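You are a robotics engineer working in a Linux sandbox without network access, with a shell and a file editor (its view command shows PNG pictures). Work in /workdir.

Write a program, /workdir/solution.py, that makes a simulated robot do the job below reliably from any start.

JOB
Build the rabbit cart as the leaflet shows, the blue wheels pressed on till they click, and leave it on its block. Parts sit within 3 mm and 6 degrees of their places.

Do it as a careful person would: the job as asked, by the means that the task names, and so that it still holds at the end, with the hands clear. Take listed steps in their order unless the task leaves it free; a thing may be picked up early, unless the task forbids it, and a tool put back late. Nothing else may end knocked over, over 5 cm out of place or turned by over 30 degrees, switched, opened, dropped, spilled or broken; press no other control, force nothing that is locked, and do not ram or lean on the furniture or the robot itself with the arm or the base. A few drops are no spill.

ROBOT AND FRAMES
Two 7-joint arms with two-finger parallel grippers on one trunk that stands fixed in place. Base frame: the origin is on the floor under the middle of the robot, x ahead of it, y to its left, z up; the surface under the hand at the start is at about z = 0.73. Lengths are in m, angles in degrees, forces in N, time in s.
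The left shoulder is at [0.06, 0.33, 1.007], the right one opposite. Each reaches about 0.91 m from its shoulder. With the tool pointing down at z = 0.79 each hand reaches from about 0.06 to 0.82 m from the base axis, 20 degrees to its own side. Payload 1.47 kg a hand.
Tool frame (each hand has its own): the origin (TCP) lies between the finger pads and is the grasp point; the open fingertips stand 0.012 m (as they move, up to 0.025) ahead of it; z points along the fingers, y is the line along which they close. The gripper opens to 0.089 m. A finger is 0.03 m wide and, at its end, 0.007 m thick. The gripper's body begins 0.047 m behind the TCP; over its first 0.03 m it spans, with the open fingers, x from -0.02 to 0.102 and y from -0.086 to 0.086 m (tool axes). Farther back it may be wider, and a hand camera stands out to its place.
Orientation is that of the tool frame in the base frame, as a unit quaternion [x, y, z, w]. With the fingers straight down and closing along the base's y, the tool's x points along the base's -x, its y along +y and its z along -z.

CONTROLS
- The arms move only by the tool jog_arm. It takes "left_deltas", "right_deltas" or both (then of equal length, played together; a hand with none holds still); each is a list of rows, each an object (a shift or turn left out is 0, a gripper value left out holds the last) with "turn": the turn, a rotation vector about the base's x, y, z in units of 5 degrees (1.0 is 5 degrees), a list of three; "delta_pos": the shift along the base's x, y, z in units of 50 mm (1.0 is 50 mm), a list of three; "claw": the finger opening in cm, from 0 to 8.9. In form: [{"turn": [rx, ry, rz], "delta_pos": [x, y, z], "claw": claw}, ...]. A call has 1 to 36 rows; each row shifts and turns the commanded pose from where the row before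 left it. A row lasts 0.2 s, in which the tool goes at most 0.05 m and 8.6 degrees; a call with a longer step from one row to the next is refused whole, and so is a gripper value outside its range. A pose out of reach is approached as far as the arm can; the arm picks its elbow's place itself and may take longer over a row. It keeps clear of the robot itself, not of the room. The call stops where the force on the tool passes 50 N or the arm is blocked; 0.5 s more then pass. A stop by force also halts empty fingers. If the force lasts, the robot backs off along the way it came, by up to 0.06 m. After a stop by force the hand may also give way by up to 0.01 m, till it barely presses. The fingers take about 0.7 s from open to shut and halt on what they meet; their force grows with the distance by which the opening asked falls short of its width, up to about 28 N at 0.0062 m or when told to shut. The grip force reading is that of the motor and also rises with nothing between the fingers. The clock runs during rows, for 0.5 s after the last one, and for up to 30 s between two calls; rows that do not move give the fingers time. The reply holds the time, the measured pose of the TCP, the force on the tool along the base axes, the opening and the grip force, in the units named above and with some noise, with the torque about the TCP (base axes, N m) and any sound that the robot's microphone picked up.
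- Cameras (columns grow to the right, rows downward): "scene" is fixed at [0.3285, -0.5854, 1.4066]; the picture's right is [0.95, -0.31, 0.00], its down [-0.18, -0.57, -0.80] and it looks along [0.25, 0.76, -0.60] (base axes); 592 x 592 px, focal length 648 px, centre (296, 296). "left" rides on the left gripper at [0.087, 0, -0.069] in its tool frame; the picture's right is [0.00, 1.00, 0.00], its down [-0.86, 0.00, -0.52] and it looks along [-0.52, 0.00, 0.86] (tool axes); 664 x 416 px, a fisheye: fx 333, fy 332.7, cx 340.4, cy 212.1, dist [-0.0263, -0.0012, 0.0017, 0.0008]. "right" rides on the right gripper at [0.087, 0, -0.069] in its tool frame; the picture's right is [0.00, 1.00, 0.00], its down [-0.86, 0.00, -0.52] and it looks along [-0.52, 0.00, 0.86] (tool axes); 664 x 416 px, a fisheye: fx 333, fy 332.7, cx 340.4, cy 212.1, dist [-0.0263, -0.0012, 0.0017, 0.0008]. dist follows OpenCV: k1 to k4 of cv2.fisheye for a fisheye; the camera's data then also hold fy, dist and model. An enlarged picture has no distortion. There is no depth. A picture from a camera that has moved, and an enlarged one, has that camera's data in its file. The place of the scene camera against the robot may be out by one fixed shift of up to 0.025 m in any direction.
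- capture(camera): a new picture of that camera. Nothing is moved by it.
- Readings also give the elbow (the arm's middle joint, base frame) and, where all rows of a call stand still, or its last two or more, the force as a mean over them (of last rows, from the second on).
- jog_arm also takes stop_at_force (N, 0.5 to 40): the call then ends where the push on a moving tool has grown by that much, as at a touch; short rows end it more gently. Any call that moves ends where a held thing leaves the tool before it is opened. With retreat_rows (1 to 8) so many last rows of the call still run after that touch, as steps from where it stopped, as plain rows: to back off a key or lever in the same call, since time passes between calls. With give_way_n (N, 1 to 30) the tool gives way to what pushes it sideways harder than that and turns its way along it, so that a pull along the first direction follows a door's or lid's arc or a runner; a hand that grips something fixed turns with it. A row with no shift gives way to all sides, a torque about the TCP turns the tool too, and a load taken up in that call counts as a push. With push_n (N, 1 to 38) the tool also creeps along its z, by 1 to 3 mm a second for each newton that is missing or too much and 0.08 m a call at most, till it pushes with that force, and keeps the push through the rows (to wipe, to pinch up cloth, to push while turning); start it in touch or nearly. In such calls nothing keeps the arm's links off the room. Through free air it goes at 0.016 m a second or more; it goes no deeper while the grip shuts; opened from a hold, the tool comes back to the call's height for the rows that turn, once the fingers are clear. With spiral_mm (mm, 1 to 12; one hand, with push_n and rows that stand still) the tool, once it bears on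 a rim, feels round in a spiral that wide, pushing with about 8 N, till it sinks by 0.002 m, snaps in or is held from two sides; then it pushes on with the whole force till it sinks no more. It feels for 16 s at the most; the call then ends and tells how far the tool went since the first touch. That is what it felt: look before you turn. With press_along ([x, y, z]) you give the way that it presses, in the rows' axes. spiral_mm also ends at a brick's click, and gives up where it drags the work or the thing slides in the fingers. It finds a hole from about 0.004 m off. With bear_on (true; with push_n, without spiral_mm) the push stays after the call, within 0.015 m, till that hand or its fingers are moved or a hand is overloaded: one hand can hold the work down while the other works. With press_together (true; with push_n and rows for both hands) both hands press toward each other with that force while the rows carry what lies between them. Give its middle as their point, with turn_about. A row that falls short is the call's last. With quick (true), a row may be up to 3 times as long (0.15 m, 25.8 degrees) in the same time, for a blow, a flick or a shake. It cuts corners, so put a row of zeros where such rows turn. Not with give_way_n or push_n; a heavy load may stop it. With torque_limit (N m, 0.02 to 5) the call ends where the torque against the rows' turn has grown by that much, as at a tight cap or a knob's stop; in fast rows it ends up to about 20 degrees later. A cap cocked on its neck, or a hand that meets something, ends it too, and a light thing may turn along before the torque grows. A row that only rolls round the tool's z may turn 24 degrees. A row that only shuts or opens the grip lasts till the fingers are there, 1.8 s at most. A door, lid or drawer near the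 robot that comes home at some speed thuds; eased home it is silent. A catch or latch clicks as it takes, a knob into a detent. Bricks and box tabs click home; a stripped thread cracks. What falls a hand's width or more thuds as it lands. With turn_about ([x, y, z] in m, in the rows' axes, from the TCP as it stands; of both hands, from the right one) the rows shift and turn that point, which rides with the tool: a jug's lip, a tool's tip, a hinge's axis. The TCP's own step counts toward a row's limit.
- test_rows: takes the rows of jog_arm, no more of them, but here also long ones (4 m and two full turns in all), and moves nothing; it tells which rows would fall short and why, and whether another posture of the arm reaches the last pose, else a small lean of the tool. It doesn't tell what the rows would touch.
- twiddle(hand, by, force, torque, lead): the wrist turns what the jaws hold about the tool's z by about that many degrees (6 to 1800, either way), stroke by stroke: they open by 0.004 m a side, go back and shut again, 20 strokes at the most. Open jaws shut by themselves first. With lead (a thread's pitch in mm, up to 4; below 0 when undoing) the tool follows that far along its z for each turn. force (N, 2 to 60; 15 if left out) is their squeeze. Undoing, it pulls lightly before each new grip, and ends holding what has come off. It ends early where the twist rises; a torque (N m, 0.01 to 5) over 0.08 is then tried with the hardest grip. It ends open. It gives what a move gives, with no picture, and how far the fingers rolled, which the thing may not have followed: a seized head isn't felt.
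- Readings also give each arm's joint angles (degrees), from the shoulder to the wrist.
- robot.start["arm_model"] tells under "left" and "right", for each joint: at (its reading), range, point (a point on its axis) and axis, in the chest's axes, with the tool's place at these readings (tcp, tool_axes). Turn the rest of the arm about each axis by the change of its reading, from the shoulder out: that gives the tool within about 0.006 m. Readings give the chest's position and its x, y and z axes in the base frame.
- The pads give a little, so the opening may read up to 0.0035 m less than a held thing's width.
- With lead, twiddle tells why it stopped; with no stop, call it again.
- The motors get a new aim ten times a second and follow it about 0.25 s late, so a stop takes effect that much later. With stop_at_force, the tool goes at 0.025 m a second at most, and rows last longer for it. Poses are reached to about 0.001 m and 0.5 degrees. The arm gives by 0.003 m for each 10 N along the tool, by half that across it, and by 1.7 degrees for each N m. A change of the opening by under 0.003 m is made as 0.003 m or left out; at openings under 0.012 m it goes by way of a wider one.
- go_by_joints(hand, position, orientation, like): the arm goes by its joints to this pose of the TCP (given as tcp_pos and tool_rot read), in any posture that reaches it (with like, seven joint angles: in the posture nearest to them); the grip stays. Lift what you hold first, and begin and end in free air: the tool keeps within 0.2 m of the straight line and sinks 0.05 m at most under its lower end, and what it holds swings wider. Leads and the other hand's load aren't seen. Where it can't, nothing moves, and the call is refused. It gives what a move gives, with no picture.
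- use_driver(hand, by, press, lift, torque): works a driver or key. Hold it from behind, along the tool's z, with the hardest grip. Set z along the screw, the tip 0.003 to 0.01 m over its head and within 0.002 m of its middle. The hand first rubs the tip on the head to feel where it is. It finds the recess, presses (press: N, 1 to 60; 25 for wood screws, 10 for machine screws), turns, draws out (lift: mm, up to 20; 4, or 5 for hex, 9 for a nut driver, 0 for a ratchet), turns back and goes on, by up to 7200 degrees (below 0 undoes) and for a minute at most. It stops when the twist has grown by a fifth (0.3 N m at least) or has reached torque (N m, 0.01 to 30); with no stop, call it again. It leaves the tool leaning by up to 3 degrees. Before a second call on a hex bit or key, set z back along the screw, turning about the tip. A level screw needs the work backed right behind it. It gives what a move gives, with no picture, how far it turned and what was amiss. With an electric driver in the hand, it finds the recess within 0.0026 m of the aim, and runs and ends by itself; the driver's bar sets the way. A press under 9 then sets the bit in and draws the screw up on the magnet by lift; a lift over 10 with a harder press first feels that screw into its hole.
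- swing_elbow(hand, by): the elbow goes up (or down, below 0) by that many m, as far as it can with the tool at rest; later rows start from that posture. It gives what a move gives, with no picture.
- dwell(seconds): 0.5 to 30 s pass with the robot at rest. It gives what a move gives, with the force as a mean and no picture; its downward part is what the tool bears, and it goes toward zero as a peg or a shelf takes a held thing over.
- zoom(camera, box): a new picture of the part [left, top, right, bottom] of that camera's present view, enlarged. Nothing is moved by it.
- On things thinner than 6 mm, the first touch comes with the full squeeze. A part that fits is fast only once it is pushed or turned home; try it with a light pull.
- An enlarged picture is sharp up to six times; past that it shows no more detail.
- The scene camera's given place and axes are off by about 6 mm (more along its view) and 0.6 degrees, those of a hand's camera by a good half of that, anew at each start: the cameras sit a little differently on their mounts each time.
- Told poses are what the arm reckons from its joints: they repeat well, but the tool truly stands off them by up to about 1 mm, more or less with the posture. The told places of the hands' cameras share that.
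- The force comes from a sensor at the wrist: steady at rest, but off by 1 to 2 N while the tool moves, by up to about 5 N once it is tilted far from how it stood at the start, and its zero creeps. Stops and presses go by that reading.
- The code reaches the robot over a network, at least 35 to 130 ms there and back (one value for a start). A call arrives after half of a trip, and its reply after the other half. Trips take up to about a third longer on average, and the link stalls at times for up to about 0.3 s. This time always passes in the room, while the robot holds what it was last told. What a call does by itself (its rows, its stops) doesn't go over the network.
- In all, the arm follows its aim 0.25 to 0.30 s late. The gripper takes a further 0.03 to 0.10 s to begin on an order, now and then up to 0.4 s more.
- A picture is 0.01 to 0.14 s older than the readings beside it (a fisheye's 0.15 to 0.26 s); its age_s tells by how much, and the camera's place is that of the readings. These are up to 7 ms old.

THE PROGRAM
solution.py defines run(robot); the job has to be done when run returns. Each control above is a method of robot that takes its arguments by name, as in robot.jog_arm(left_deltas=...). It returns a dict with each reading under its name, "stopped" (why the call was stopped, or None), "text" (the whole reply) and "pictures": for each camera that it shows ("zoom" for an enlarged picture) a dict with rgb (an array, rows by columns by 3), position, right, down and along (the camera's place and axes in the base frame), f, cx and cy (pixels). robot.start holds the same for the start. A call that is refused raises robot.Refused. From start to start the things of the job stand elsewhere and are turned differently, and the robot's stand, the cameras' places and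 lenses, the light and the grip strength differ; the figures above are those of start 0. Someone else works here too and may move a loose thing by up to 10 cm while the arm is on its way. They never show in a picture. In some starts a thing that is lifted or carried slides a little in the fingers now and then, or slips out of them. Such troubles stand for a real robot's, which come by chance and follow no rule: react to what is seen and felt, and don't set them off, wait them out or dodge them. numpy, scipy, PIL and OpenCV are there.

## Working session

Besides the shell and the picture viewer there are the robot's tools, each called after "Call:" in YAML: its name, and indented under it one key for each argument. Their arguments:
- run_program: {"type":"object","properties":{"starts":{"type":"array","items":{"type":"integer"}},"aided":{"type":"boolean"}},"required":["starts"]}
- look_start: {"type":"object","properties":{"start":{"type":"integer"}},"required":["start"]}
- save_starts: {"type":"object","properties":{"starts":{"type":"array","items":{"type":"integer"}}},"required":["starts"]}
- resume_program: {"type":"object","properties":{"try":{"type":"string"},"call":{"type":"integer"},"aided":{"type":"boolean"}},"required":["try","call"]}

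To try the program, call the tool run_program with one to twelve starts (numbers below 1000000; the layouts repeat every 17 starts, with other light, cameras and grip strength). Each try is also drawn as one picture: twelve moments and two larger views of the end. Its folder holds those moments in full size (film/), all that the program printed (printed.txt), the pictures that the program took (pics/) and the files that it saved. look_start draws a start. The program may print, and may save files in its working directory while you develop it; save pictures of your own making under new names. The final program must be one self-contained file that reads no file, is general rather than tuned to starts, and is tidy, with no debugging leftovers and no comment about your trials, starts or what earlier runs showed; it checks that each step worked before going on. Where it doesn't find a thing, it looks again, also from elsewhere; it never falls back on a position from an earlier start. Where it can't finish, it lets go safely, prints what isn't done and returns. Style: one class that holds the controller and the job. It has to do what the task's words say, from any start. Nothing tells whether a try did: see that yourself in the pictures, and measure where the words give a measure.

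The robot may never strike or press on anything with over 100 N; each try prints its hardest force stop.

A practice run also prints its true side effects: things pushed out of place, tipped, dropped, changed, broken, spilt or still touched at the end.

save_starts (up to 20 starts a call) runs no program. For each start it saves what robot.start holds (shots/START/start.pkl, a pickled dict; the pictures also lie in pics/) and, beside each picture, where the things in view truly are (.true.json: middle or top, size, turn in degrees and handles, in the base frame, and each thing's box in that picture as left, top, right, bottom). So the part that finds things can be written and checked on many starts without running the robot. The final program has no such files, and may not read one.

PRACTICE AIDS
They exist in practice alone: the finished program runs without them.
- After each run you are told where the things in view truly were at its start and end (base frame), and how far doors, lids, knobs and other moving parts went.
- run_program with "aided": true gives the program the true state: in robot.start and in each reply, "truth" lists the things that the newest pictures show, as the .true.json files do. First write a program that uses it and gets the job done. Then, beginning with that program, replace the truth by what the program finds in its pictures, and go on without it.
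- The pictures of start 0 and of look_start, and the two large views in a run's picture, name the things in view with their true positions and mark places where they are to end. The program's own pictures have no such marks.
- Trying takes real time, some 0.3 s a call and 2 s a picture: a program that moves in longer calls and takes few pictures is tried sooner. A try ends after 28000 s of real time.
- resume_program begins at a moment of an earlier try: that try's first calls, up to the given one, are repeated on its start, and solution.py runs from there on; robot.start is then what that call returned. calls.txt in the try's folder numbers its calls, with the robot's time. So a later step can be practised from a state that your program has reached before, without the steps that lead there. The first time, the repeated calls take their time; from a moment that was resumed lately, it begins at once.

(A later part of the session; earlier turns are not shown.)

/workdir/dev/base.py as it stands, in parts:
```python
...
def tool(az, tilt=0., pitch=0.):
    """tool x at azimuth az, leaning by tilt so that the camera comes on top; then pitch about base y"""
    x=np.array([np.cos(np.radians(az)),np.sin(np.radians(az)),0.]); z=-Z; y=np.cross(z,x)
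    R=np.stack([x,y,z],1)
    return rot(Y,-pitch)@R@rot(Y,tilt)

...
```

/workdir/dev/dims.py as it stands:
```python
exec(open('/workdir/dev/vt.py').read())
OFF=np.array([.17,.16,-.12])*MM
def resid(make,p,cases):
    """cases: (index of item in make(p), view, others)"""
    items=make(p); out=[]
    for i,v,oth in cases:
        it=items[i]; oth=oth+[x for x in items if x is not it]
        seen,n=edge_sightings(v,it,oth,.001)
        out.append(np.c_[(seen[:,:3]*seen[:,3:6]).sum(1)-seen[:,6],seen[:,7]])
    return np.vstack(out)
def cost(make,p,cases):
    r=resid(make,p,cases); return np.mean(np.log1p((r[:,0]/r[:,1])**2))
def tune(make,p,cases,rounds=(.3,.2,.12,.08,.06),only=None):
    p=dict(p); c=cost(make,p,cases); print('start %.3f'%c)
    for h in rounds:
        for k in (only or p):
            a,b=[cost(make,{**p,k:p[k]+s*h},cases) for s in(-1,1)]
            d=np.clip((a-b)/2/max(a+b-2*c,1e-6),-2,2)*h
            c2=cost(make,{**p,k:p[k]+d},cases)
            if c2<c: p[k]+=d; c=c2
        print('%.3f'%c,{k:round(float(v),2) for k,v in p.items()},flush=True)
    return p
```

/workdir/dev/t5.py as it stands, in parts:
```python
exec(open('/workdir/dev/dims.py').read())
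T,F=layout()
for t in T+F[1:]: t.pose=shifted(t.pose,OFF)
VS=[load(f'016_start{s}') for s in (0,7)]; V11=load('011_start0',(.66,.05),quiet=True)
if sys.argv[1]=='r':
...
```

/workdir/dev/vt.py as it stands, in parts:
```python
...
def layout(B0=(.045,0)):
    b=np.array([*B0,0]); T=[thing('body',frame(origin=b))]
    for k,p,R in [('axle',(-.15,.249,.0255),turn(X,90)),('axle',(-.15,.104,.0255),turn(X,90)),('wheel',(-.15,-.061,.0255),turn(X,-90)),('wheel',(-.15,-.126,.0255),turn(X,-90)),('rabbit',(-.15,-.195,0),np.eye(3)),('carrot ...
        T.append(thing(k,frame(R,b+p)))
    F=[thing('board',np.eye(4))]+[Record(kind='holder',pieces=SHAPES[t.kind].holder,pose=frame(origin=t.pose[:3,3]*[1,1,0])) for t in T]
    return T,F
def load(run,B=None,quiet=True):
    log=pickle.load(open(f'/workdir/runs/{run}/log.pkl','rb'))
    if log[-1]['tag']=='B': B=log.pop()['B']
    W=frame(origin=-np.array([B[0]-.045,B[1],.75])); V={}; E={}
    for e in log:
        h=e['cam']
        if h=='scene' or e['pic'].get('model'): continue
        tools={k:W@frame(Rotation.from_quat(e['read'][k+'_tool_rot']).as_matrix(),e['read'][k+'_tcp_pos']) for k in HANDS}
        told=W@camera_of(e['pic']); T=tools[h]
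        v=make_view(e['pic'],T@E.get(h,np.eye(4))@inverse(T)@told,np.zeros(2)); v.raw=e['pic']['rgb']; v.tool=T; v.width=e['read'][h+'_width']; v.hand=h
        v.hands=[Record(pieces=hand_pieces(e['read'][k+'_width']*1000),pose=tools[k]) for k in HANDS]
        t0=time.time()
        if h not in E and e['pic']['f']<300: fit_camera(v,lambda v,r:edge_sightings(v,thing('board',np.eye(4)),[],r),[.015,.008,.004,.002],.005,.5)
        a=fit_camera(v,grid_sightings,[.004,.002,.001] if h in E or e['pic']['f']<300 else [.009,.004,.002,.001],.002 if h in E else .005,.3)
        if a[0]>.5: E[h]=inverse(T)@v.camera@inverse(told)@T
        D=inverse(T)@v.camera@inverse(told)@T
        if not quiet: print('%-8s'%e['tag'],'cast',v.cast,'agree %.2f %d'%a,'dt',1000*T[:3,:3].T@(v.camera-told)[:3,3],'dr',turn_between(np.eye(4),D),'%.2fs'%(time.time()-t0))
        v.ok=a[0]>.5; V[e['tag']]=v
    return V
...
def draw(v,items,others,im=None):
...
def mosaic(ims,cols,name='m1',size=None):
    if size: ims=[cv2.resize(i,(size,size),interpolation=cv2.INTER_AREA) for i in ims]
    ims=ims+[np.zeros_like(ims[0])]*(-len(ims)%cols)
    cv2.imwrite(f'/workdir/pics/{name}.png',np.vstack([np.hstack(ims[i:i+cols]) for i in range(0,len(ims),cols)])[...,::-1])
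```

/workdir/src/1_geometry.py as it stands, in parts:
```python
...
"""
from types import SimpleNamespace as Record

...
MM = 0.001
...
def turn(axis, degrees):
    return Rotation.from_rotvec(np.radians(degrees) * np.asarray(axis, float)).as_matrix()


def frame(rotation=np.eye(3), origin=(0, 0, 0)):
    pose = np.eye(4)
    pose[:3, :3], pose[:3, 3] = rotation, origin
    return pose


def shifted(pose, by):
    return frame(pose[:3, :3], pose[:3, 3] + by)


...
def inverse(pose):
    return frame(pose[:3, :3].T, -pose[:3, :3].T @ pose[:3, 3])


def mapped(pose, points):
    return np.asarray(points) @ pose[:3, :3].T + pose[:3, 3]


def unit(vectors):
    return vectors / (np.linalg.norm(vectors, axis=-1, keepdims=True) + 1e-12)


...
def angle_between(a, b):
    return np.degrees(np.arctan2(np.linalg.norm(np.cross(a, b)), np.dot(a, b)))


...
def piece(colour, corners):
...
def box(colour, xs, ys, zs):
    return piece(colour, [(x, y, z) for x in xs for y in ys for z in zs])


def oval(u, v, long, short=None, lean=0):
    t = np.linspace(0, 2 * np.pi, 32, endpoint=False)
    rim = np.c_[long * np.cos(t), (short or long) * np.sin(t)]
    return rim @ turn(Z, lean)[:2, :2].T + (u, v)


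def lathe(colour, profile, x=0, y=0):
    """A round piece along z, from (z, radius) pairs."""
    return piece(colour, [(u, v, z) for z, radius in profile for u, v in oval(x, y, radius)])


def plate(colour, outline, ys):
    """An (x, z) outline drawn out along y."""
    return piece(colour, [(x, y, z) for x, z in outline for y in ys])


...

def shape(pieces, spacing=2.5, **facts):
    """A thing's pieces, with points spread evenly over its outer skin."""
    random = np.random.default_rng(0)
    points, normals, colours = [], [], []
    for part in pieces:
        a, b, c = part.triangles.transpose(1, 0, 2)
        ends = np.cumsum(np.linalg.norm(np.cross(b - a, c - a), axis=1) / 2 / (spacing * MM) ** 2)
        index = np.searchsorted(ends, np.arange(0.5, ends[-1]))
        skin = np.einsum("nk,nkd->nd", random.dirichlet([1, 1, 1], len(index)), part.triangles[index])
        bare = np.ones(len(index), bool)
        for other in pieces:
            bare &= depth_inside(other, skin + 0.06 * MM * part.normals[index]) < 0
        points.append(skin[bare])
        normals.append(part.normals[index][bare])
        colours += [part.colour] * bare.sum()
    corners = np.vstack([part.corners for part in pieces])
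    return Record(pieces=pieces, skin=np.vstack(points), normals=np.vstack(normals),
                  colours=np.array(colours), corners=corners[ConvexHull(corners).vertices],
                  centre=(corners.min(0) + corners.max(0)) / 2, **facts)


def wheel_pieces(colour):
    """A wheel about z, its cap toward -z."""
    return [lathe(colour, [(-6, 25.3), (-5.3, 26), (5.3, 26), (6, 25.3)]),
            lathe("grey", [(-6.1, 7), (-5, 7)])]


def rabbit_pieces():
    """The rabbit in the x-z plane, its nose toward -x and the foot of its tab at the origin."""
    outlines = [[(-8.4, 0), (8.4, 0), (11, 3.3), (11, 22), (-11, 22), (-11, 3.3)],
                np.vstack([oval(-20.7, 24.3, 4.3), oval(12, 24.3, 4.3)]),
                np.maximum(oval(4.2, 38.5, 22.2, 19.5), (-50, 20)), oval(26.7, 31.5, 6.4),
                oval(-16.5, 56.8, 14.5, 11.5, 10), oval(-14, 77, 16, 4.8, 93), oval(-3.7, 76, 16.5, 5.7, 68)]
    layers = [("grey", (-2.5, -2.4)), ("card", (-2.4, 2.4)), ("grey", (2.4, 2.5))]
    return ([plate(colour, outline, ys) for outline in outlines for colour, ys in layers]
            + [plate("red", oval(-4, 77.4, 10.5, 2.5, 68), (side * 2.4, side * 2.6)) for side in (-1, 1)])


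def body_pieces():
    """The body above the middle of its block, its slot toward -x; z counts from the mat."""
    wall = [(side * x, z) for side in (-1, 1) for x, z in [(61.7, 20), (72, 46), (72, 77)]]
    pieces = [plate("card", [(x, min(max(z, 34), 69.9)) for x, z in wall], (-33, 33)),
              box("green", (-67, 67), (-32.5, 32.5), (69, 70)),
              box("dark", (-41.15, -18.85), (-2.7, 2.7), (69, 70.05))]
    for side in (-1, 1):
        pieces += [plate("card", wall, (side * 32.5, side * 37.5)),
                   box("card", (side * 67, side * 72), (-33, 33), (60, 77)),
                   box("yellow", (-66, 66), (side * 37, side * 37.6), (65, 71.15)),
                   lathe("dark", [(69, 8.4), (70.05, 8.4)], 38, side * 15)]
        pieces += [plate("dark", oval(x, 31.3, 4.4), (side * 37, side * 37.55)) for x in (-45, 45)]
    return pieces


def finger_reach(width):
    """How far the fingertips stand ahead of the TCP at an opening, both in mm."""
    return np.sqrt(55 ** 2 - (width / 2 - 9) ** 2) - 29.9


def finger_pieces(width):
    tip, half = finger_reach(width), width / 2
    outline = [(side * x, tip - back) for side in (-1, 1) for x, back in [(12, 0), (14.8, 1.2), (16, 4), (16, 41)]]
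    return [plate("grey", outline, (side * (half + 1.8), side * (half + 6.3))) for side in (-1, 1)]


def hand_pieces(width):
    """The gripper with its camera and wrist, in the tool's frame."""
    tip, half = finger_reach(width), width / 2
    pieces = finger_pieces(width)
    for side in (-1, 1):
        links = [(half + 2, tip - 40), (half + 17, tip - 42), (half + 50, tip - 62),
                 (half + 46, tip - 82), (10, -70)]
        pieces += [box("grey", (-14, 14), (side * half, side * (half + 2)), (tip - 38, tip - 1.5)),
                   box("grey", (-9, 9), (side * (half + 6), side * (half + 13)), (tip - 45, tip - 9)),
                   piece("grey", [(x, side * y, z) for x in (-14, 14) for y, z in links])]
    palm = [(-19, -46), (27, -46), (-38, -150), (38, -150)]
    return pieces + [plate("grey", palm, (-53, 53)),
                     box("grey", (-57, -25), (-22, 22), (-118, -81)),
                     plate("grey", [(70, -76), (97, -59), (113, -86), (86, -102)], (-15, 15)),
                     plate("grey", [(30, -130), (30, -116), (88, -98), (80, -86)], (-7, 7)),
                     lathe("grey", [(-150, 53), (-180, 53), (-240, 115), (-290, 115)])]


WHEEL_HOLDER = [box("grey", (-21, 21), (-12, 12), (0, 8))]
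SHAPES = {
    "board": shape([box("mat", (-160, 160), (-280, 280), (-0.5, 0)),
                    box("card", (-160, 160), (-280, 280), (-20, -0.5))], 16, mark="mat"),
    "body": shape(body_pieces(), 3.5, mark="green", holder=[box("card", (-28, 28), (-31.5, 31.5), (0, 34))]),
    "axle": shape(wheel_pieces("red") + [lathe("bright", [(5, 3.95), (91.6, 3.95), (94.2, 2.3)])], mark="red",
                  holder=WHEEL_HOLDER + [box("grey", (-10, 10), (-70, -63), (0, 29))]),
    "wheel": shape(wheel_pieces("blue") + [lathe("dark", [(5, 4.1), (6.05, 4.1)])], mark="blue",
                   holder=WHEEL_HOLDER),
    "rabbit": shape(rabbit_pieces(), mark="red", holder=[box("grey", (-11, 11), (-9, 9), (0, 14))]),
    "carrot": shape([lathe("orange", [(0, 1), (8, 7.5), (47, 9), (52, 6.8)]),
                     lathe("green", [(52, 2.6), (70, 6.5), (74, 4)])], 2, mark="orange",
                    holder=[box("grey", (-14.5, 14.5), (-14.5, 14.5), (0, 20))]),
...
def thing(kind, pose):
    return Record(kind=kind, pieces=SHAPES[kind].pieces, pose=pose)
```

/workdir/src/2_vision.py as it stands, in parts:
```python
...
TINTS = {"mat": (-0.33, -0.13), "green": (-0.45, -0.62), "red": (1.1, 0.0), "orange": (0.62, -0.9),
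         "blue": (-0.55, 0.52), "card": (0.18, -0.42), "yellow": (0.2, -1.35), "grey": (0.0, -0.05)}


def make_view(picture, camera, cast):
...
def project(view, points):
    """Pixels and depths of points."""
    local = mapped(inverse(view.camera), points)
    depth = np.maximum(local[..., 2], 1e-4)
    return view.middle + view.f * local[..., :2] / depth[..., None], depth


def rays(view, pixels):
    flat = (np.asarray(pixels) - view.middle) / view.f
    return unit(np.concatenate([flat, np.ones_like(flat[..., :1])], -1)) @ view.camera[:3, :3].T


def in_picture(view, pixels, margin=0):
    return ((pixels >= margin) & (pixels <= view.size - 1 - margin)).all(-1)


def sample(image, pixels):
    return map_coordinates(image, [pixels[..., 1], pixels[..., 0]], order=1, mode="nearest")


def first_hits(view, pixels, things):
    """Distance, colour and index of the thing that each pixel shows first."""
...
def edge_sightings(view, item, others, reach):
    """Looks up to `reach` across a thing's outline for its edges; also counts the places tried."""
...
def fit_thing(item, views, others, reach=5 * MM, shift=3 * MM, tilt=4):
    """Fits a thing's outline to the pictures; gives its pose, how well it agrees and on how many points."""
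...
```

View /workdir/pics/m1.png

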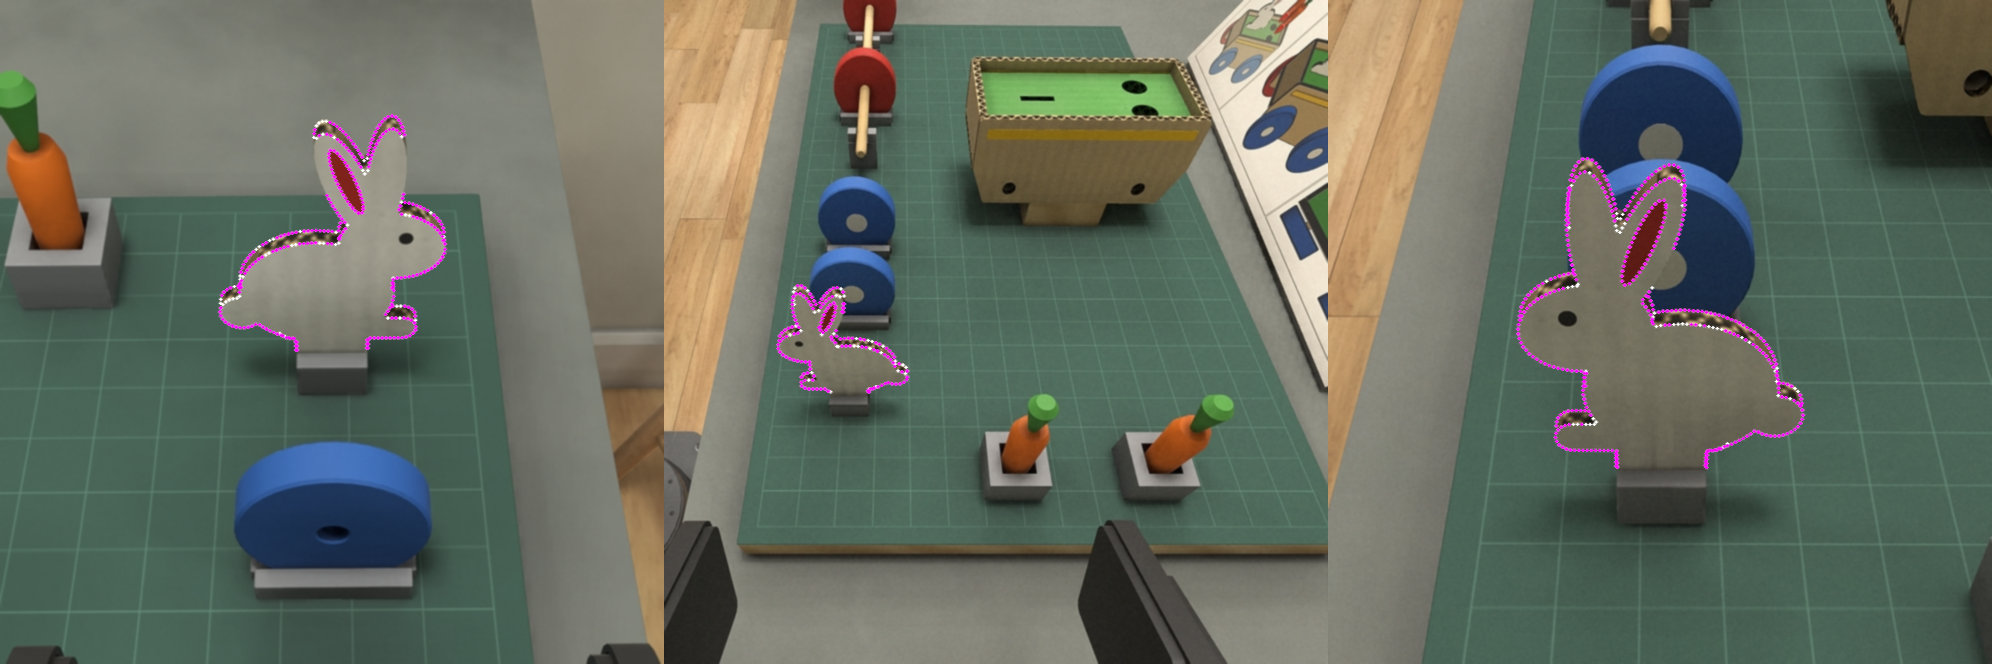

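View /workdir/pics/m2.png

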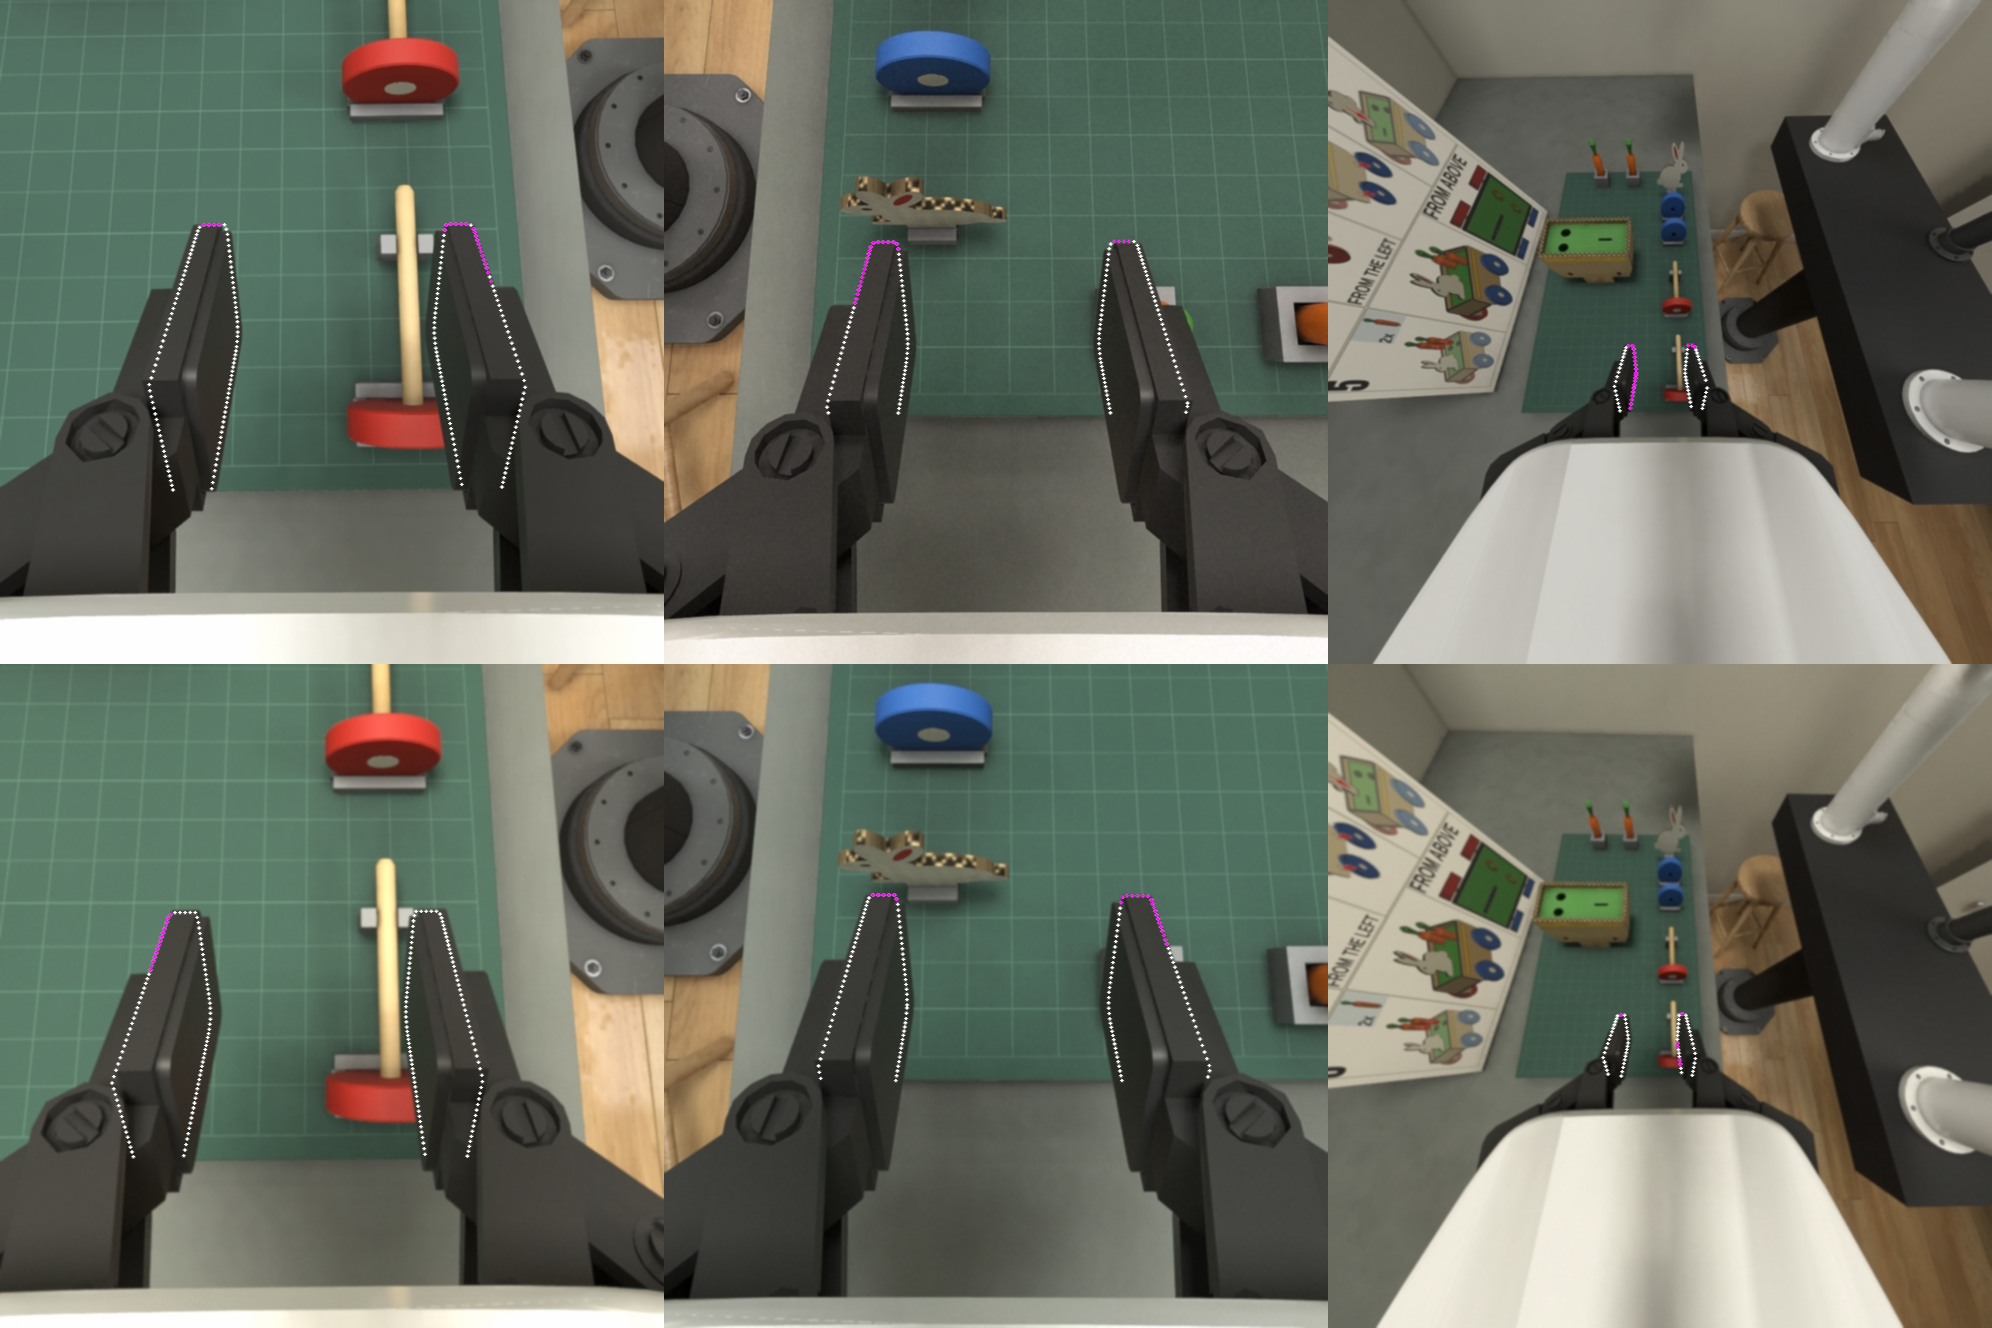

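```bash
cd /workdir; python - <<'E'
p='src/1_geometry.py'; s=open(p).read()
old=s[s.index('    outlines = [[(-8.4'):s.index('    layers = [')]
s=s.replace(old,'''    outlines = [[(-8.4, 0), (8.4, 0), (11.1, 3.3), (11.1, 22), (-11.1, 22), (-11.1, 3.3)],
                np.vstack([oval(-21.1, 24.2, 4.3), oval(12, 24.2, 4.3)]),
                np.maximum(oval(4.3, 38.4, 22.3, 19.5), (-50, 20)), oval(26.8, 31.2, 6.2),
                oval(-16.6, 56.2, 14.7, 11.3, 10), oval(-14, 77, 15.9, 5, 93.5), oval(-4.4, 75.5, 17.3, 5.7, 68)]
''')
s=s.replace('oval(-4, 77.4, 10.5, 2.5, 68)','oval(-4.1, 77.4, 10.4, 2.2, 68)')
s=s.replace('[(0, 1), (8, 7.5), (47, 9), (52, 6.8)]','[(0, 1), (8, 7.5), (46.4, 9.15), (52.2, 6.9)]').replace('[(52, 2.6), (70, 6.5), (74, 4)]','[(52.2, 2.5), (70.2, 6.5), (74.1, 4)]')
old=s[s.index('    wall = [(side * x, z)'):s.index('def finger_reach')]
s=s.replace(old,'''    wall = [(side * x, z) for side in (-1, 1) for x, z in [(62.2, 19.8), (72, 45.3), (72, 77)]]
    pieces = [plate("card", [(x, min(max(z, 34), 69.9)) for x, z in wall], (-33, 33)),
              box("green", (-67, 67), (-32.4, 32.4), (69, 70.05)),
              box("dark", (-41.1, -18.9), (-2.6, 2.6), (69, 70.1))]
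    for side in (-1, 1):
        pieces += [plate("card", wall, (side * 32.4, side * 37.35)),
                   box("card", (side * 67, side * 72), (-33, 33), (60, 77)),
                   box("yellow", (-66, 66), (side * 37, side * 37.55), (65.1, 70.7)),
                   lathe("dark", [(69, 8.25), (70.1, 8.25)], 38, side * 15)]
        pieces += [plate("dark", oval(x, 31, 4.2), (side * 37, side * 37.4)) for x in (-45, 45)]
    return pieces


''')
open(p,'w').write(s)
p='dev/vt.py'; s=open(p).read()
s=s.replace(",.0255)",",.0257)")
open(p,'w').write(s)
E
cat > dev/t7.py <<'E'
exec(open('/workdir/dev/dims.py').read())
VS=[v for s in (0,2,5,7,10,13,14,16) for t,v in load(f'016_start{s}').items() if 'fing' in t]
B=[thing('board',np.eye(4))]
for v in VS: v.hands=[]; v.tool=shifted(v.tool,OFF); v.fit=v.tool
def fp(p,w):
    tip,half=finger_reach(w)+p['t'],w/2
    out=[]
    for s in(-1,1):
        ol=lambda a,t,r,L:[(k*x,tip-t-b) for k in(-1,1) for x,b in[(a-r,0),(a-.3*r,.3*r),(a,r),(a,L)]]
        out+=[plate('grey',ol(p['a'],0,4,41),(s*(half+p['p0']),s*(half+p['p1']))),plate('grey',ol(p['b'],p['t1'],3,37),(s*(half+p['q0']),s*(half+p['p0']))),
              box('grey',(-p['c'],p['c']),(s*(half+6),s*(half+p['p2'])),(tip-45,tip-p['t2']))]
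    return out
p=dict(t=0,a=16,p0=1.8,p1=6.3,b=15,t1=1,q0=0,c=9,p2=10,t2=9)
def make(p): return [Record(pieces=fp(p,v.width*1000),pose=v.fit) for v in VS]
def resid(make,p,cases):
    out=[]
    for it,v in zip(make(p),VS):
        seen,n=edge_sightings(v,it,B,.0015); out.append(np.c_[(seen[:,:3]*seen[:,3:6]).sum(1)-seen[:,6],seen[:,7]])
    return np.vstack(out)
for k in range(3):
    D=[]
    for it,v in zip(make(p),VS):
        it.pose=v.tool; q,a,n=fit_thing(it,[v],B,4*MM,4*MM,.02); D.append(np.r_[(inverse(v.tool)@q)[:3,3]*1000,a])
    D=np.array(D); print('mean',D.mean(0),'sd',D.std(0))
    for v,d in zip(VS,D): v.fit=v.tool@frame(origin=(d[:3]-D[:,:3].mean(0))*MM)
    if k<2: p=tune(make,p,None,rounds=(.6,.3,.2,.1) if k==0 else(.2,.1))
print(D.T)
mosaic([draw(v,[it],B) for it,v in list(zip(make(p),VS))[:3]],3)
E
OMP_NUM_THREADS=1 python dev/t7.py
```

```text
mean [ 0.94  0.   -0.67  0.56] sd [0.53 0.34 0.55 0.07]
start 1.811
0.911 {'t': -0.4, 'a': 17.2, 'p0': 1.91, 'p1': 6.83, 'b': 13.8, 't1': 1.0, 'q0': -0.01, 'c': 7.96, 'p2': 9.28, 't2': 9.0}
0.575 {'t': -0.74, 'a': 16.6, 'p0': 1.8, 'p1': 6.87, 'b': 14.04, 't1': 0.67, 'q0': 0.0, 'c': 7.36, 'p2': 8.95, 't2': 9.0}
0.421 {'t': -0.39, 'a': 16.64, 'p0': 1.8, 'p1': 6.87, 'b': 14.15, 't1': 1.07, 'q0': 0.01, 'c': 7.36, 'p2': 8.95, 't2': 9.0}
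0.413 {'t': -0.39, 'a': 16.64, 'p0': 1.8, 'p1': 6.87, 'b': 14.16, 't1': 1.07, 'q0': 0.02, 'c': 7.36, 'p2': 8.95, 't2': 9.0}
mean [ 0.01 -0.    0.03  0.7 ] sd [0.46 0.35 0.49 0.06]
start 0.379
0.379 {'t': -0.39, 'a': 16.64, 'p0': 1.8, 'p1': 6.87, 'b': 14.16, 't1': 1.07, 'q0': 0.02, 'c': 7.36, 'p2': 8.95, 't2': 9.0}
0.378 {'t': -0.39, 'a': 16.64, 'p0': 1.8, 'p1': 6.87, 'b': 14.16, 't1': 1.02, 'q0': 0.02, 'c': 7.36, 'p2': 8.95, 't2': 9.0}
mean [ 0.02 -0.    0.    0.7 ] sd [0.46 0.35 0.49 0.06]
[[ 0.25 -0.47  0.26  0.87 -0.29 -0.71 -0.    0.39  0.23  0.2   0.41 -0.38 -0.77  0.53  0.28 -0.44]
 [-0.31  0.14 -0.13  0.11  0.92 -0.41  0.07  0.24  0.24 -0.23 -0.19 -0.11 -0.39 -0.5   0.19  0.34]
 [-0.41 -0.4  -0.49 -0.32  0.99  0.38  0.6  -0.36  0.19  0.25 -0.09 -0.54  0.72 -0.68  0.36 -0.17]
 [ 0.63  0.68  0.6   0.79  0.6   0.69  0.73  0.72  0.71  0.76  0.65  0.76  0.66  0.76  0.73  0.76]]
```

```bash
cd /workdir
cut -c1-260 runs/010_start0/printed.txt | tail -22; cat dev/e8.py; grep -h -i "reach" runs/00[15]_start0/printed.txt | cut -c1-600 | head -5; grep -h TRUTH runs/012_start0/printed.txt | tail -5
```

```text
   TRUTH cart body [0.661, 0.05, 0.798] -90.0 0
back l t 79.7 [0.7056 0.1134 0.7902] e [ 7.7 25.1 -0.1] [ 1.4 -0.2  0.3] F [1.5, 25.6, 1.8] w 0.0513 27.7  
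back r t 79.7 [ 0.7052 -0.0126  0.7883] e [ 10.  -28.1  -0.6] [-1.8 -0.2 -0.6] F [0.5, -29.8, 3.1] w 0.0507 28.1  
back l t 81.2 [0.7042 0.1132 0.7902] e [ 6.3 20.9 -0.1] [ 1.4 -0.3  0.2] F [1.3, 21.1, 1.2] w 0.0513 28.1  
back r t 81.2 [ 0.7034 -0.0126  0.7883] e [  8.2 -24.1  -0.6] [-1.7 -0.1 -0.6] F [1.0, -25.3, 2.4] w 0.0507 28.3  
back l t 82.6 [0.7028 0.1133 0.79  ] e [ 4.9 17.  -0.3] [ 1.2 -0.2  0.3] F [1.4, 17.2, 0.9] w 0.0513 27.8  
back r t 82.6 [ 0.7024 -0.0125  0.788 ] e [  7.2 -20.   -0.9] [-1.4 -0.1 -0.5] F [0.6, -21.5, 1.8] w 0.0507 27.8  
back l t 84.0 [0.7017 0.1133 0.7899] e [ 3.8 13.  -0.4] [ 0.9 -0.2  0.2] F [1.1, 12.5, 0.6] w 0.0513 28.0  
back r t 84.0 [ 0.701  -0.0126  0.7882] e [  5.8 -16.1  -0.7] [-1.4 -0.1 -0.5] F [1.2, -17.5, 1.1] w 0.0507 27.8  
back l t 85.4 [0.6997 0.1133 0.7897] e [ 1.8  9.  -0.6] [ 0.7 -0.2 -0. ] F [0.5, 8.4, 0.4] w 0.0513 27.8  
back r t 85.4 [ 0.699  -0.013   0.7881] e [  3.8 -12.5  -0.8] [-1.2  0.  -0.6] F [0.9, -13.2, -0.6] w 0.0507 27.4  
back l t 86.8 [0.6992 0.1133 0.7896] e [ 1.3  5.  -0.7] [ 0.6 -0.1 -0. ] F [0.5, 4.7, 0.1] w 0.0513 28.1  
back r t 86.8 [ 0.6982 -0.0129  0.7883] e [ 3.  -8.4 -0.6] [-1.   0.  -0.6] F [0.3, -9.1, -0.8] w 0.0507 27.3  
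back l t 88.2 [0.6976 0.1135 0.7898] e [-0.3  1.2 -0.5] [ 0.4 -0.1 -0.2] F [0.6, 0.6, -0.1] w 0.0513 27.7  
back r t 88.2 [ 0.6966 -0.0129  0.7881] e [ 1.4 -4.4 -0.8] [-0.7  0.1 -0.5] F [0.0, -5.7, -0.5] w 0.0507 27.5  
back l t 89.7 [0.6962 0.1134 0.7902] e [-1.7 -2.9 -0.1] [-0.  -0.1 -0.2] F [0.5, -5.5, -0.2] w 0.0513 27.3  
back r t 89.7 [ 0.6954 -0.0128  0.7888] e [ 0.2 -0.3 -0.1] [-0.4  0.2 -0.3] F [1.1, -1.2, -1.0] w 0.0507 27.5  
   TRUTH red wheel axle [0.696, 0.052, 0.782] 52.0 91
   TRUTH red wheel axle [0.51, 0.11, 0.775] 90.0 90
   TRUTH blue wheel [0.696, 0.006, 0.781] 120.0 91
   TRUTH blue wheel [0.51, -0.076, 0.775] -64.0 90
   TRUTH cart body [0.651, 0.051, 0.799] -91.0 1
def run(robot):
    d=resumed(robot)
    try:
        B=np.array([.66,.05,0]); T=40
        RL=tool(-90,T); RR=tool(90,T); g=np.array([.0093,0,.0178])
        W=B+[-.15,-.061,.7755]; P=W-RR@g
        d.go('right',P+[0,0,.13],RR,claw=.064)
        d.go('right',P+[0,0,.04]); 
        d.go('right',P,step=.015,stop_at_force=6); d.grip('right',0)
        d.go('right',P+[0,0,.08],step=.02)
        W=B+[.0455,-.0375-.012-.006-.006,.7805]; P=W-RR@g; L=d.cmd['left'][0].copy()
        d.go('right',P+[0,-.02,.08]); d.go('right',P+[0,-.02,0],step=.02); d.go('right',P,step=.01); d.zoom('right',W+[0,.01,0],.07,'bfront')
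        d.go('right',P+[0,.013,0],step=.002)
        for i in range(22):
            pl,pr=d.pose('left')[0],d.pose('right')[0]
            dl=.7*(L-pl); dr=.7*(P-pr); 
            dl[1]=-.0015+.5*(L-pl)[1]; dr[1]=.0015+.5*(L-pl)[1]
            r=d.both(dl,dr,still=2,tag='press')
            if 'click' in r['text'] or abs(r['right_force'][1])>36: print(r['text'][-300:]); break
        d.truth('axle','body','blue')
        d.zoom('right',P+[0,.035,-.008],.07,'bon2')
        for i in range(8): d.both(np.array([0,.004,0]),np.array([0,-.004,0]),still=3,tag='back')
        d.truth('axle','body','blue')
    finally:
        d.save()
   TRUTH cart body [0.661, 0.05, 0.798] -90.0 0
   TRUTH wooden carrot [0.699, 0.036, 0.833] -90.0 1
   TRUTH wooden carrot [0.698, 0.065, 0.833] -90.0 0
   TRUTH rabbit driver [0.631, 0.051, 0.846] -90.0 0
   TRUTH cart body [0.661, 0.05, 0.798] -90.0 0
```

```bash
cd /workdir; python - <<'E'
p='src/1_geometry.py'; s=open(p).read()
s=s[:s.index('def finger_reach')]+'''def finger_reach(width):
    """How far the fingertips stand ahead of the TCP at an opening, both in mm."""
    return np.sqrt(55 ** 2 - (width / 2 - 9) ** 2) - 30.3


def finger_pieces(width):
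    """Pads, plates and their backings at an opening, in the tool's frame."""
    def rounded(half_width, front, radius, length):
        corner = [(half_width - radius, 0), (half_width - 0.3 * radius, 0.3 * radius),
                  (half_width, radius), (half_width, length)]
        return [(side * x, front - back) for side in (-1, 1) for x, back in corner]

    tip = finger_reach(width)
    layers = [(rounded(14.2, tip - 1, 3, 37), 0, 1.8), (rounded(16.6, tip, 4, 41), 1.8, 6.9),
              (rounded(7.4, tip - 9, 0, 36), 6, 9)]
    return [plate("grey", outline, (side * (width / 2 + inner), side * (width / 2 + outer)))
            for side in (-1, 1) for outline, inner, outer in layers]


@lru_cache(maxsize=None)
def hand_pieces(width):
    """The gripper with its camera and wrist, in the tool's frame."""
    tip, half = finger_reach(width), width / 2
    links = [(half + 2, tip - 38), (half + 16, tip - 38), (half + 50, tip - 62), (half + 46, tip - 82), (10, -70)]
    return (finger_pieces(width)
            + [piece("grey", [(x, side * y, z) for x in (-14, 14) for y, z in links]) for side in (-1, 1)]
            + [plate("grey", [(-19, -46), (27, -46), (-38, -150), (38, -150)], (-53, 53)),
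               box("grey", (-57, -25), (-22, 22), (-118, -81)),
               plate("grey", [(70, -76), (97, -59), (113, -86), (86, -102)], (-15, 15)),
               plate("grey", [(30, -130), (30, -116), (88, -98), (80, -86)], (-7, 7)),
               lathe("grey", [(-150, 53), (-180, 53), (-240, 115), (-290, 115)])])


WHEEL_HOLDER = shape([box("grey", (-21, 21), (-12, 12), (0, 8))])
SHAPES = {
    "board": shape([box("mat", (-160, 160), (-280, 280), (-0.5, 0)),
                    box("card", (-160, 160), (-280, 280), (-20, -0.5))], 50),
    "leaflet": shape([plate("grey", [(160, -20), (165, -20), (360, 260), (365, 260)], (-260, 260))], 12),
    "body": shape(body_pieces(), 3.5),
    "axle": shape(wheel_pieces("red") + [lathe("bright", [(5, 3.95), (91.6, 3.95), (94.2, 2.3)])]),
    "wheel": shape(wheel_pieces("blue") + [lathe("dark", [(5, 4.1), (6.05, 4.1)])]),
    "rabbit": shape(rabbit_pieces()),
    "carrot": shape([lathe("orange", [(0, 1), (8, 7.5), (46.4, 9.15), (52.2, 6.9)]),
                     lathe("green", [(52.2, 2.5), (70.2, 6.5), (74.1, 4)])]),
    "body holder": shape([box("card", (-28, 28), (-31.5, 31.5), (0, 34))], 4),
    "axle holder": shape(WHEEL_HOLDER.pieces + [box("grey", (-10, 10), (-70, -63), (0, 29))]),
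    "wheel holder": WHEEL_HOLDER,
    "rabbit holder": shape([box("grey", (-11, 11), (-9, 9), (0, 14))]),
    "carrot holder": shape([box("grey", (-14.5, 14.5), (-14.5, 14.5), (0, 20))]),
}
MARKS = {"body": "green", "axle": "red", "wheel": "blue", "carrot": "orange", "rabbit": "grey"}


def thing(kind, pose):
    return Record(kind=kind, pieces=SHAPES[kind].pieces, pose=pose)


def middle(item):
    return mapped(item.pose, SHAPES[item.kind].centre)
'''
s=s.replace('from types import','from functools import lru_cache\nfrom types import')
s=s.replace("def shape(pieces, spacing=2.5, **facts):","def shape(pieces, spacing=2.5):").replace("centre=(corners.min(0) + corners.max(0)) / 2, **facts)","centre=(corners.min(0) + corners.max(0)) / 2)")
open(p,'w').write(s)
p='dev/vt.py'; s=open(p).read()
s=s.replace("Record(kind='holder',pieces=SHAPES[t.kind].holder,pose=frame(origin=t.pose[:3,3]*[1,1,0]))","thing(t.kind+' holder',frame(origin=t.pose[:3,3]*[1,1,0]))").replace("hand_pieces(e['read'][k+'_width']*1000)","hand_pieces(round(e['read'][k+'_width']*1000))")
open(p,'w').write(s)
E
cat >> src/2_vision.py <<'E'


def evidence(view, known):
    """For each colour a map from -1 to 1 of where it shows; 0 where known things explain the picture."""
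    grid = np.stack(np.meshgrid(*(np.arange(1.5, side, 4) for side in view.size)), -1)
    expected = first_hits(view, grid.reshape(-1, 2), known + view.hands)[1].reshape(grid.shape[:2])
    explained = np.zeros(view.rgb.shape[:2], bool)
    for name in set(expected.ravel()) - {"mat"}:
        near = cv2.resize(cv2.dilate(np.uint8(expected == name), None), tuple(map(int, view.size)))
        explained |= (near > 0) & (view.likeness[name] > 0.25)
    return np.stack([np.where(explained, 0, 2 * np.clip(view.likeness[name], 0, 1) - 1) for name in COLOURS])


def cover(kind, rotations, centres, views, maps, count):
    """For each of many poses: how much of the thing's skin shows in its own colours."""
    model = SHAPES[kind]
    chosen = np.linspace(0, len(model.skin) - 1, count).astype(int)
    channels = np.array([COLOURS.index(name) for name in model.colours[chosen]])
    points = (model.skin[chosen] - model.centre) @ rotations.transpose(0, 2, 1) + centres[:, None]
    normals = model.normals[chosen] @ rotations.transpose(0, 2, 1)
    total = np.zeros(len(centres))
    for view, found in zip(views, maps):
        pixels = project(view, points)[0]
        facing = np.maximum((normals * unit(view.camera[:3, 3] - points)).sum(-1), 0) * in_picture(view, pixels)
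        column, row = np.clip(pixels + 0.5, 0, view.size - 1).astype(int).transpose(2, 0, 1)
        total += (facing * found[channels, row, column]).mean(1)
    return total


def guesses(kind, views, maps, random):
    """Turns and centres to start a search from, on the rays of unexplained pixels in the thing's colour."""
    channel, points = COLOURS.index(MARKS[kind]), [np.zeros((0, 3))]
    for view, found in zip(views, maps):
        spots = np.argwhere(cv2.erode(np.uint8(found[channel] > 0.3), None))[:, ::-1]
        if len(spots):
            directions, eye = rays(view, random.choice(spots, 8000)), view.camera[:3, 3]
            heights = 0.11 * random.random(len(directions)) ** 2
            points.append(eye + directions * ((heights - eye[2]) / directions[:, 2])[:, None])
    points = np.vstack(points)
    points = points[(abs(points[:, :2]) < (0.2, 0.36)).all(1)]
    votes = random.random(len(points)) / 2
    for view, found in zip(views, maps):
        pixels = project(view, points)[0]
        votes += sample(found[channel], pixels) * in_picture(view, pixels)
    points = np.repeat(points[np.argsort(-votes)[:600]], 6, axis=0)
    rotations = Rotation.from_quat(random.normal(size=(len(points) + 1, 4))).as_matrix()[1:]
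    model = SHAPES[kind]
    marks = random.choice(model.skin[model.colours == MARKS[kind]], len(points)) - model.centre
    return rotations, points - np.einsum("nij,nj->ni", rotations, marks)


def search(kind, views, known, near=None):
    """The pose in which a thing best explains the pictures, anywhere or close to `near`; else None."""
    random, model = np.random.default_rng(0), SHAPES[kind]
    maps = [evidence(view, known) for view in views]

    def scatter(rotations, centres, copies, shift, tilt):
        count = len(centres) * copies
        spread = random.random((count, 1)) * (np.arange(count) % copies > 0)[:, None]
        turns = Rotation.from_rotvec(spread * random.normal(0, np.radians(tilt), (count, 3))).as_matrix()
        rotations = turns @ np.repeat(rotations, copies, axis=0)
        centres = np.repeat(centres, copies, axis=0) + spread * random.normal(0, shift, (count, 3))
        if near is None:
            foot = (rotations[:, 2] @ (model.corners - model.centre).T).min(1)
            centres[:, 2] = np.maximum(centres[:, 2], -foot - 0.02 * (abs(centres[:, :2]) > (0.16, 0.28)).any(1))
        return rotations, centres, cover(kind, rotations, centres, views, maps, 250)

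    if near is None:
        rotations, centres = guesses(kind, views, maps, random)
        if not len(centres):
            return None
        rotations, centres, scores = scatter(rotations, centres, 1, 0, 0)
    else:
        rotations, centres, scores = scatter(near[None, :3, :3], mapped(near, [model.centre]), 2000, 15 * MM, 20)
    for keep, shift, tilt in [(60, 12, 40), (50, 10, 30), (40, 8, 25), (30, 6, 20), (20, 5, 15),
                              (16, 4, 10), (12, 3, 8), (10, 2, 6), (10, 2, 4)]:
        best = np.argsort(-scores)[:keep]
        copies = 900 // keep
        rotations, centres, scores = scatter(rotations[best], centres[best], copies, shift * MM, tilt)
        best = scores.reshape(keep, copies).argmax(1) + copies * np.arange(keep)
        rotations, centres, scores = rotations[best], centres[best], scores[best]
    halves = [np.eye(3)] + [turn(axis, 180) for axis in (X, Y, Z)]
    rotations = np.array([rotation @ half for rotation in rotations for half in halves])
    centres = np.repeat(centres, len(halves), axis=0)
    fits = []
    for k in np.argsort(-cover(kind, rotations, centres, views, maps, len(model.skin)))[:6]:
        start = thing(kind, frame(rotations[k], centres[k] - rotations[k] @ model.centre))
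        pose, agreement, tried = fit_thing(start, views, known, 6 * MM, 8 * MM, 15)
        area = cover(kind, pose[None, :3, :3], mapped(pose, [model.centre]), views, maps, len(model.skin))[0]
        if agreement > 0.5 and tried > 40 and area > 0.03:
            fits.append((agreement * area, pose))
    return max(fits, key=lambda fit: fit[0])[1] if fits else None
E
python - <<'E'
p='/workdir/src/2_vision.py'; s=open(p).read()
s=s.replace('''"yellow": (0.2, -1.35), "grey": (0.0, -0.05)}
''','''"yellow": (0.2, -1.35), "grey": (0.0, -0.05)}
COLOURS = [*TINTS, "dark", "bright"]
''')
open(p,'w').write(s)
E
cat > dev/t8.py <<'E'
exec(open('/workdir/dev/vt.py').read())
for s in sys.argv[1:]:
    V=load(f'016_start{s}'); vs=[V[t] for t in('Ltop','Lmid','Rmid','Rrab')]
    T,F=layout(); known=[F[0]]
    for kind in('body','axle','axle','wheel','wheel','carrot','carrot','rabbit'):
        t0=time.time(); p=search(kind,vs,known)
        if p is None: print(s,kind,'none'); continue
        it=thing(kind,p); t=min((t for t in T if t.kind==kind),key=lambda t:np.linalg.norm(middle(t)-middle(it)))
        print(s,kind,'d',1000*(middle(it)-middle(t)),'%.1f'%angle_between(p[:3,2],t.pose[:3,2]),'%.1f'%angle_between(p[:3,0],t.pose[:3,0]) if kind in('body','rabbit') else '','%.1fs'%(time.time()-t0))
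        known+=[it,thing(kind+' holder',frame(origin=p[:3,3]*[1,1,0]))]
E
export OMP_NUM_THREADS=1; python dev/t8.py 0 5 > /tmp/w.txt & python dev/t8.py 2 14; wait; cat /tmp/w.txt
```

```text
2 body d [-0.   -0.11  0.01] 0.2 0.3 5.7s
2 axle d [ 0.12 -0.06 -0.07] 0.2  3.9s
2 axle d [-0.2   1.15 -1.09] 1.3  4.0s
2 wheel d [ 0.21 -0.52 -0.01] 2.4  4.1s
2 wheel d [ 0.23 -0.65  0.24] 2.1  3.9s
2 carrot d [-0.01  0.12  0.33] 0.2  2.9s
2 carrot d [-0.03 -0.16  0.82] 0.3  3.1s
2 rabbit d [ 0.11  0.38 -0.2 ] 0.3 0.0 5.3s
14 body d [ 0.06 -0.12 -0.  ] 0.1 0.2 4.8s
14 axle d [ 0.13 -0.46 -0.27] 0.5  3.4s
14 axle d [-0.91  3.13 -6.32] 7.0  3.1s
14 wheel d [ 0.3  -0.61  0.19] 1.2  3.8s
14 wheel d [ 0.27 -0.52  0.33] 0.6  4.0s
14 carrot d [0.08 0.16 0.1 ] 0.1  4.0s
14 carrot d [0.13 0.17 0.15] 0.1  4.0s
14 rabbit d [0.05 0.14 0.01] 0.3 0.3 5.1s
0 body d [ 0.1  -0.19  0.03] 0.1 0.1 5.3s
0 axle d [ 0.17 -0.41 -0.05] 0.2  4.0s
0 axle d [-0.54  2.27 -4.37] 4.6  4.2s
0 wheel d [ 0.28 -0.51  0.1 ] 0.9  4.3s
0 wheel d [ 0.27 -0.71  0.47] 0.1  3.0s
0 carrot d [-0.07  0.02  0.13] 0.2  3.1s
0 carrot d [0.13 0.1  0.19] 0.2  4.3s
0 rabbit d [0.14 0.04 0.09] 0.1 0.1 5.6s
5 body d [-0.15 -0.34  0.12] 0.2 0.4 4.1s
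5 axle d [ 0.12  0.03 -0.04] 0.1  3.7s
5 axle d [-0.24  1.02 -1.54] 2.0  3.7s
5 wheel d [ 0.27 -0.85  0.35] 1.3  3.8s
5 wheel d [ 0.18 -1.14  0.32] 4.0  3.9s
5 carrot d [0.06 0.19 0.2 ] 0.3  3.9s
5 carrot none
5 rabbit d [-0.15  1.16 -1.26] 0.6 0.3 3.8s
```

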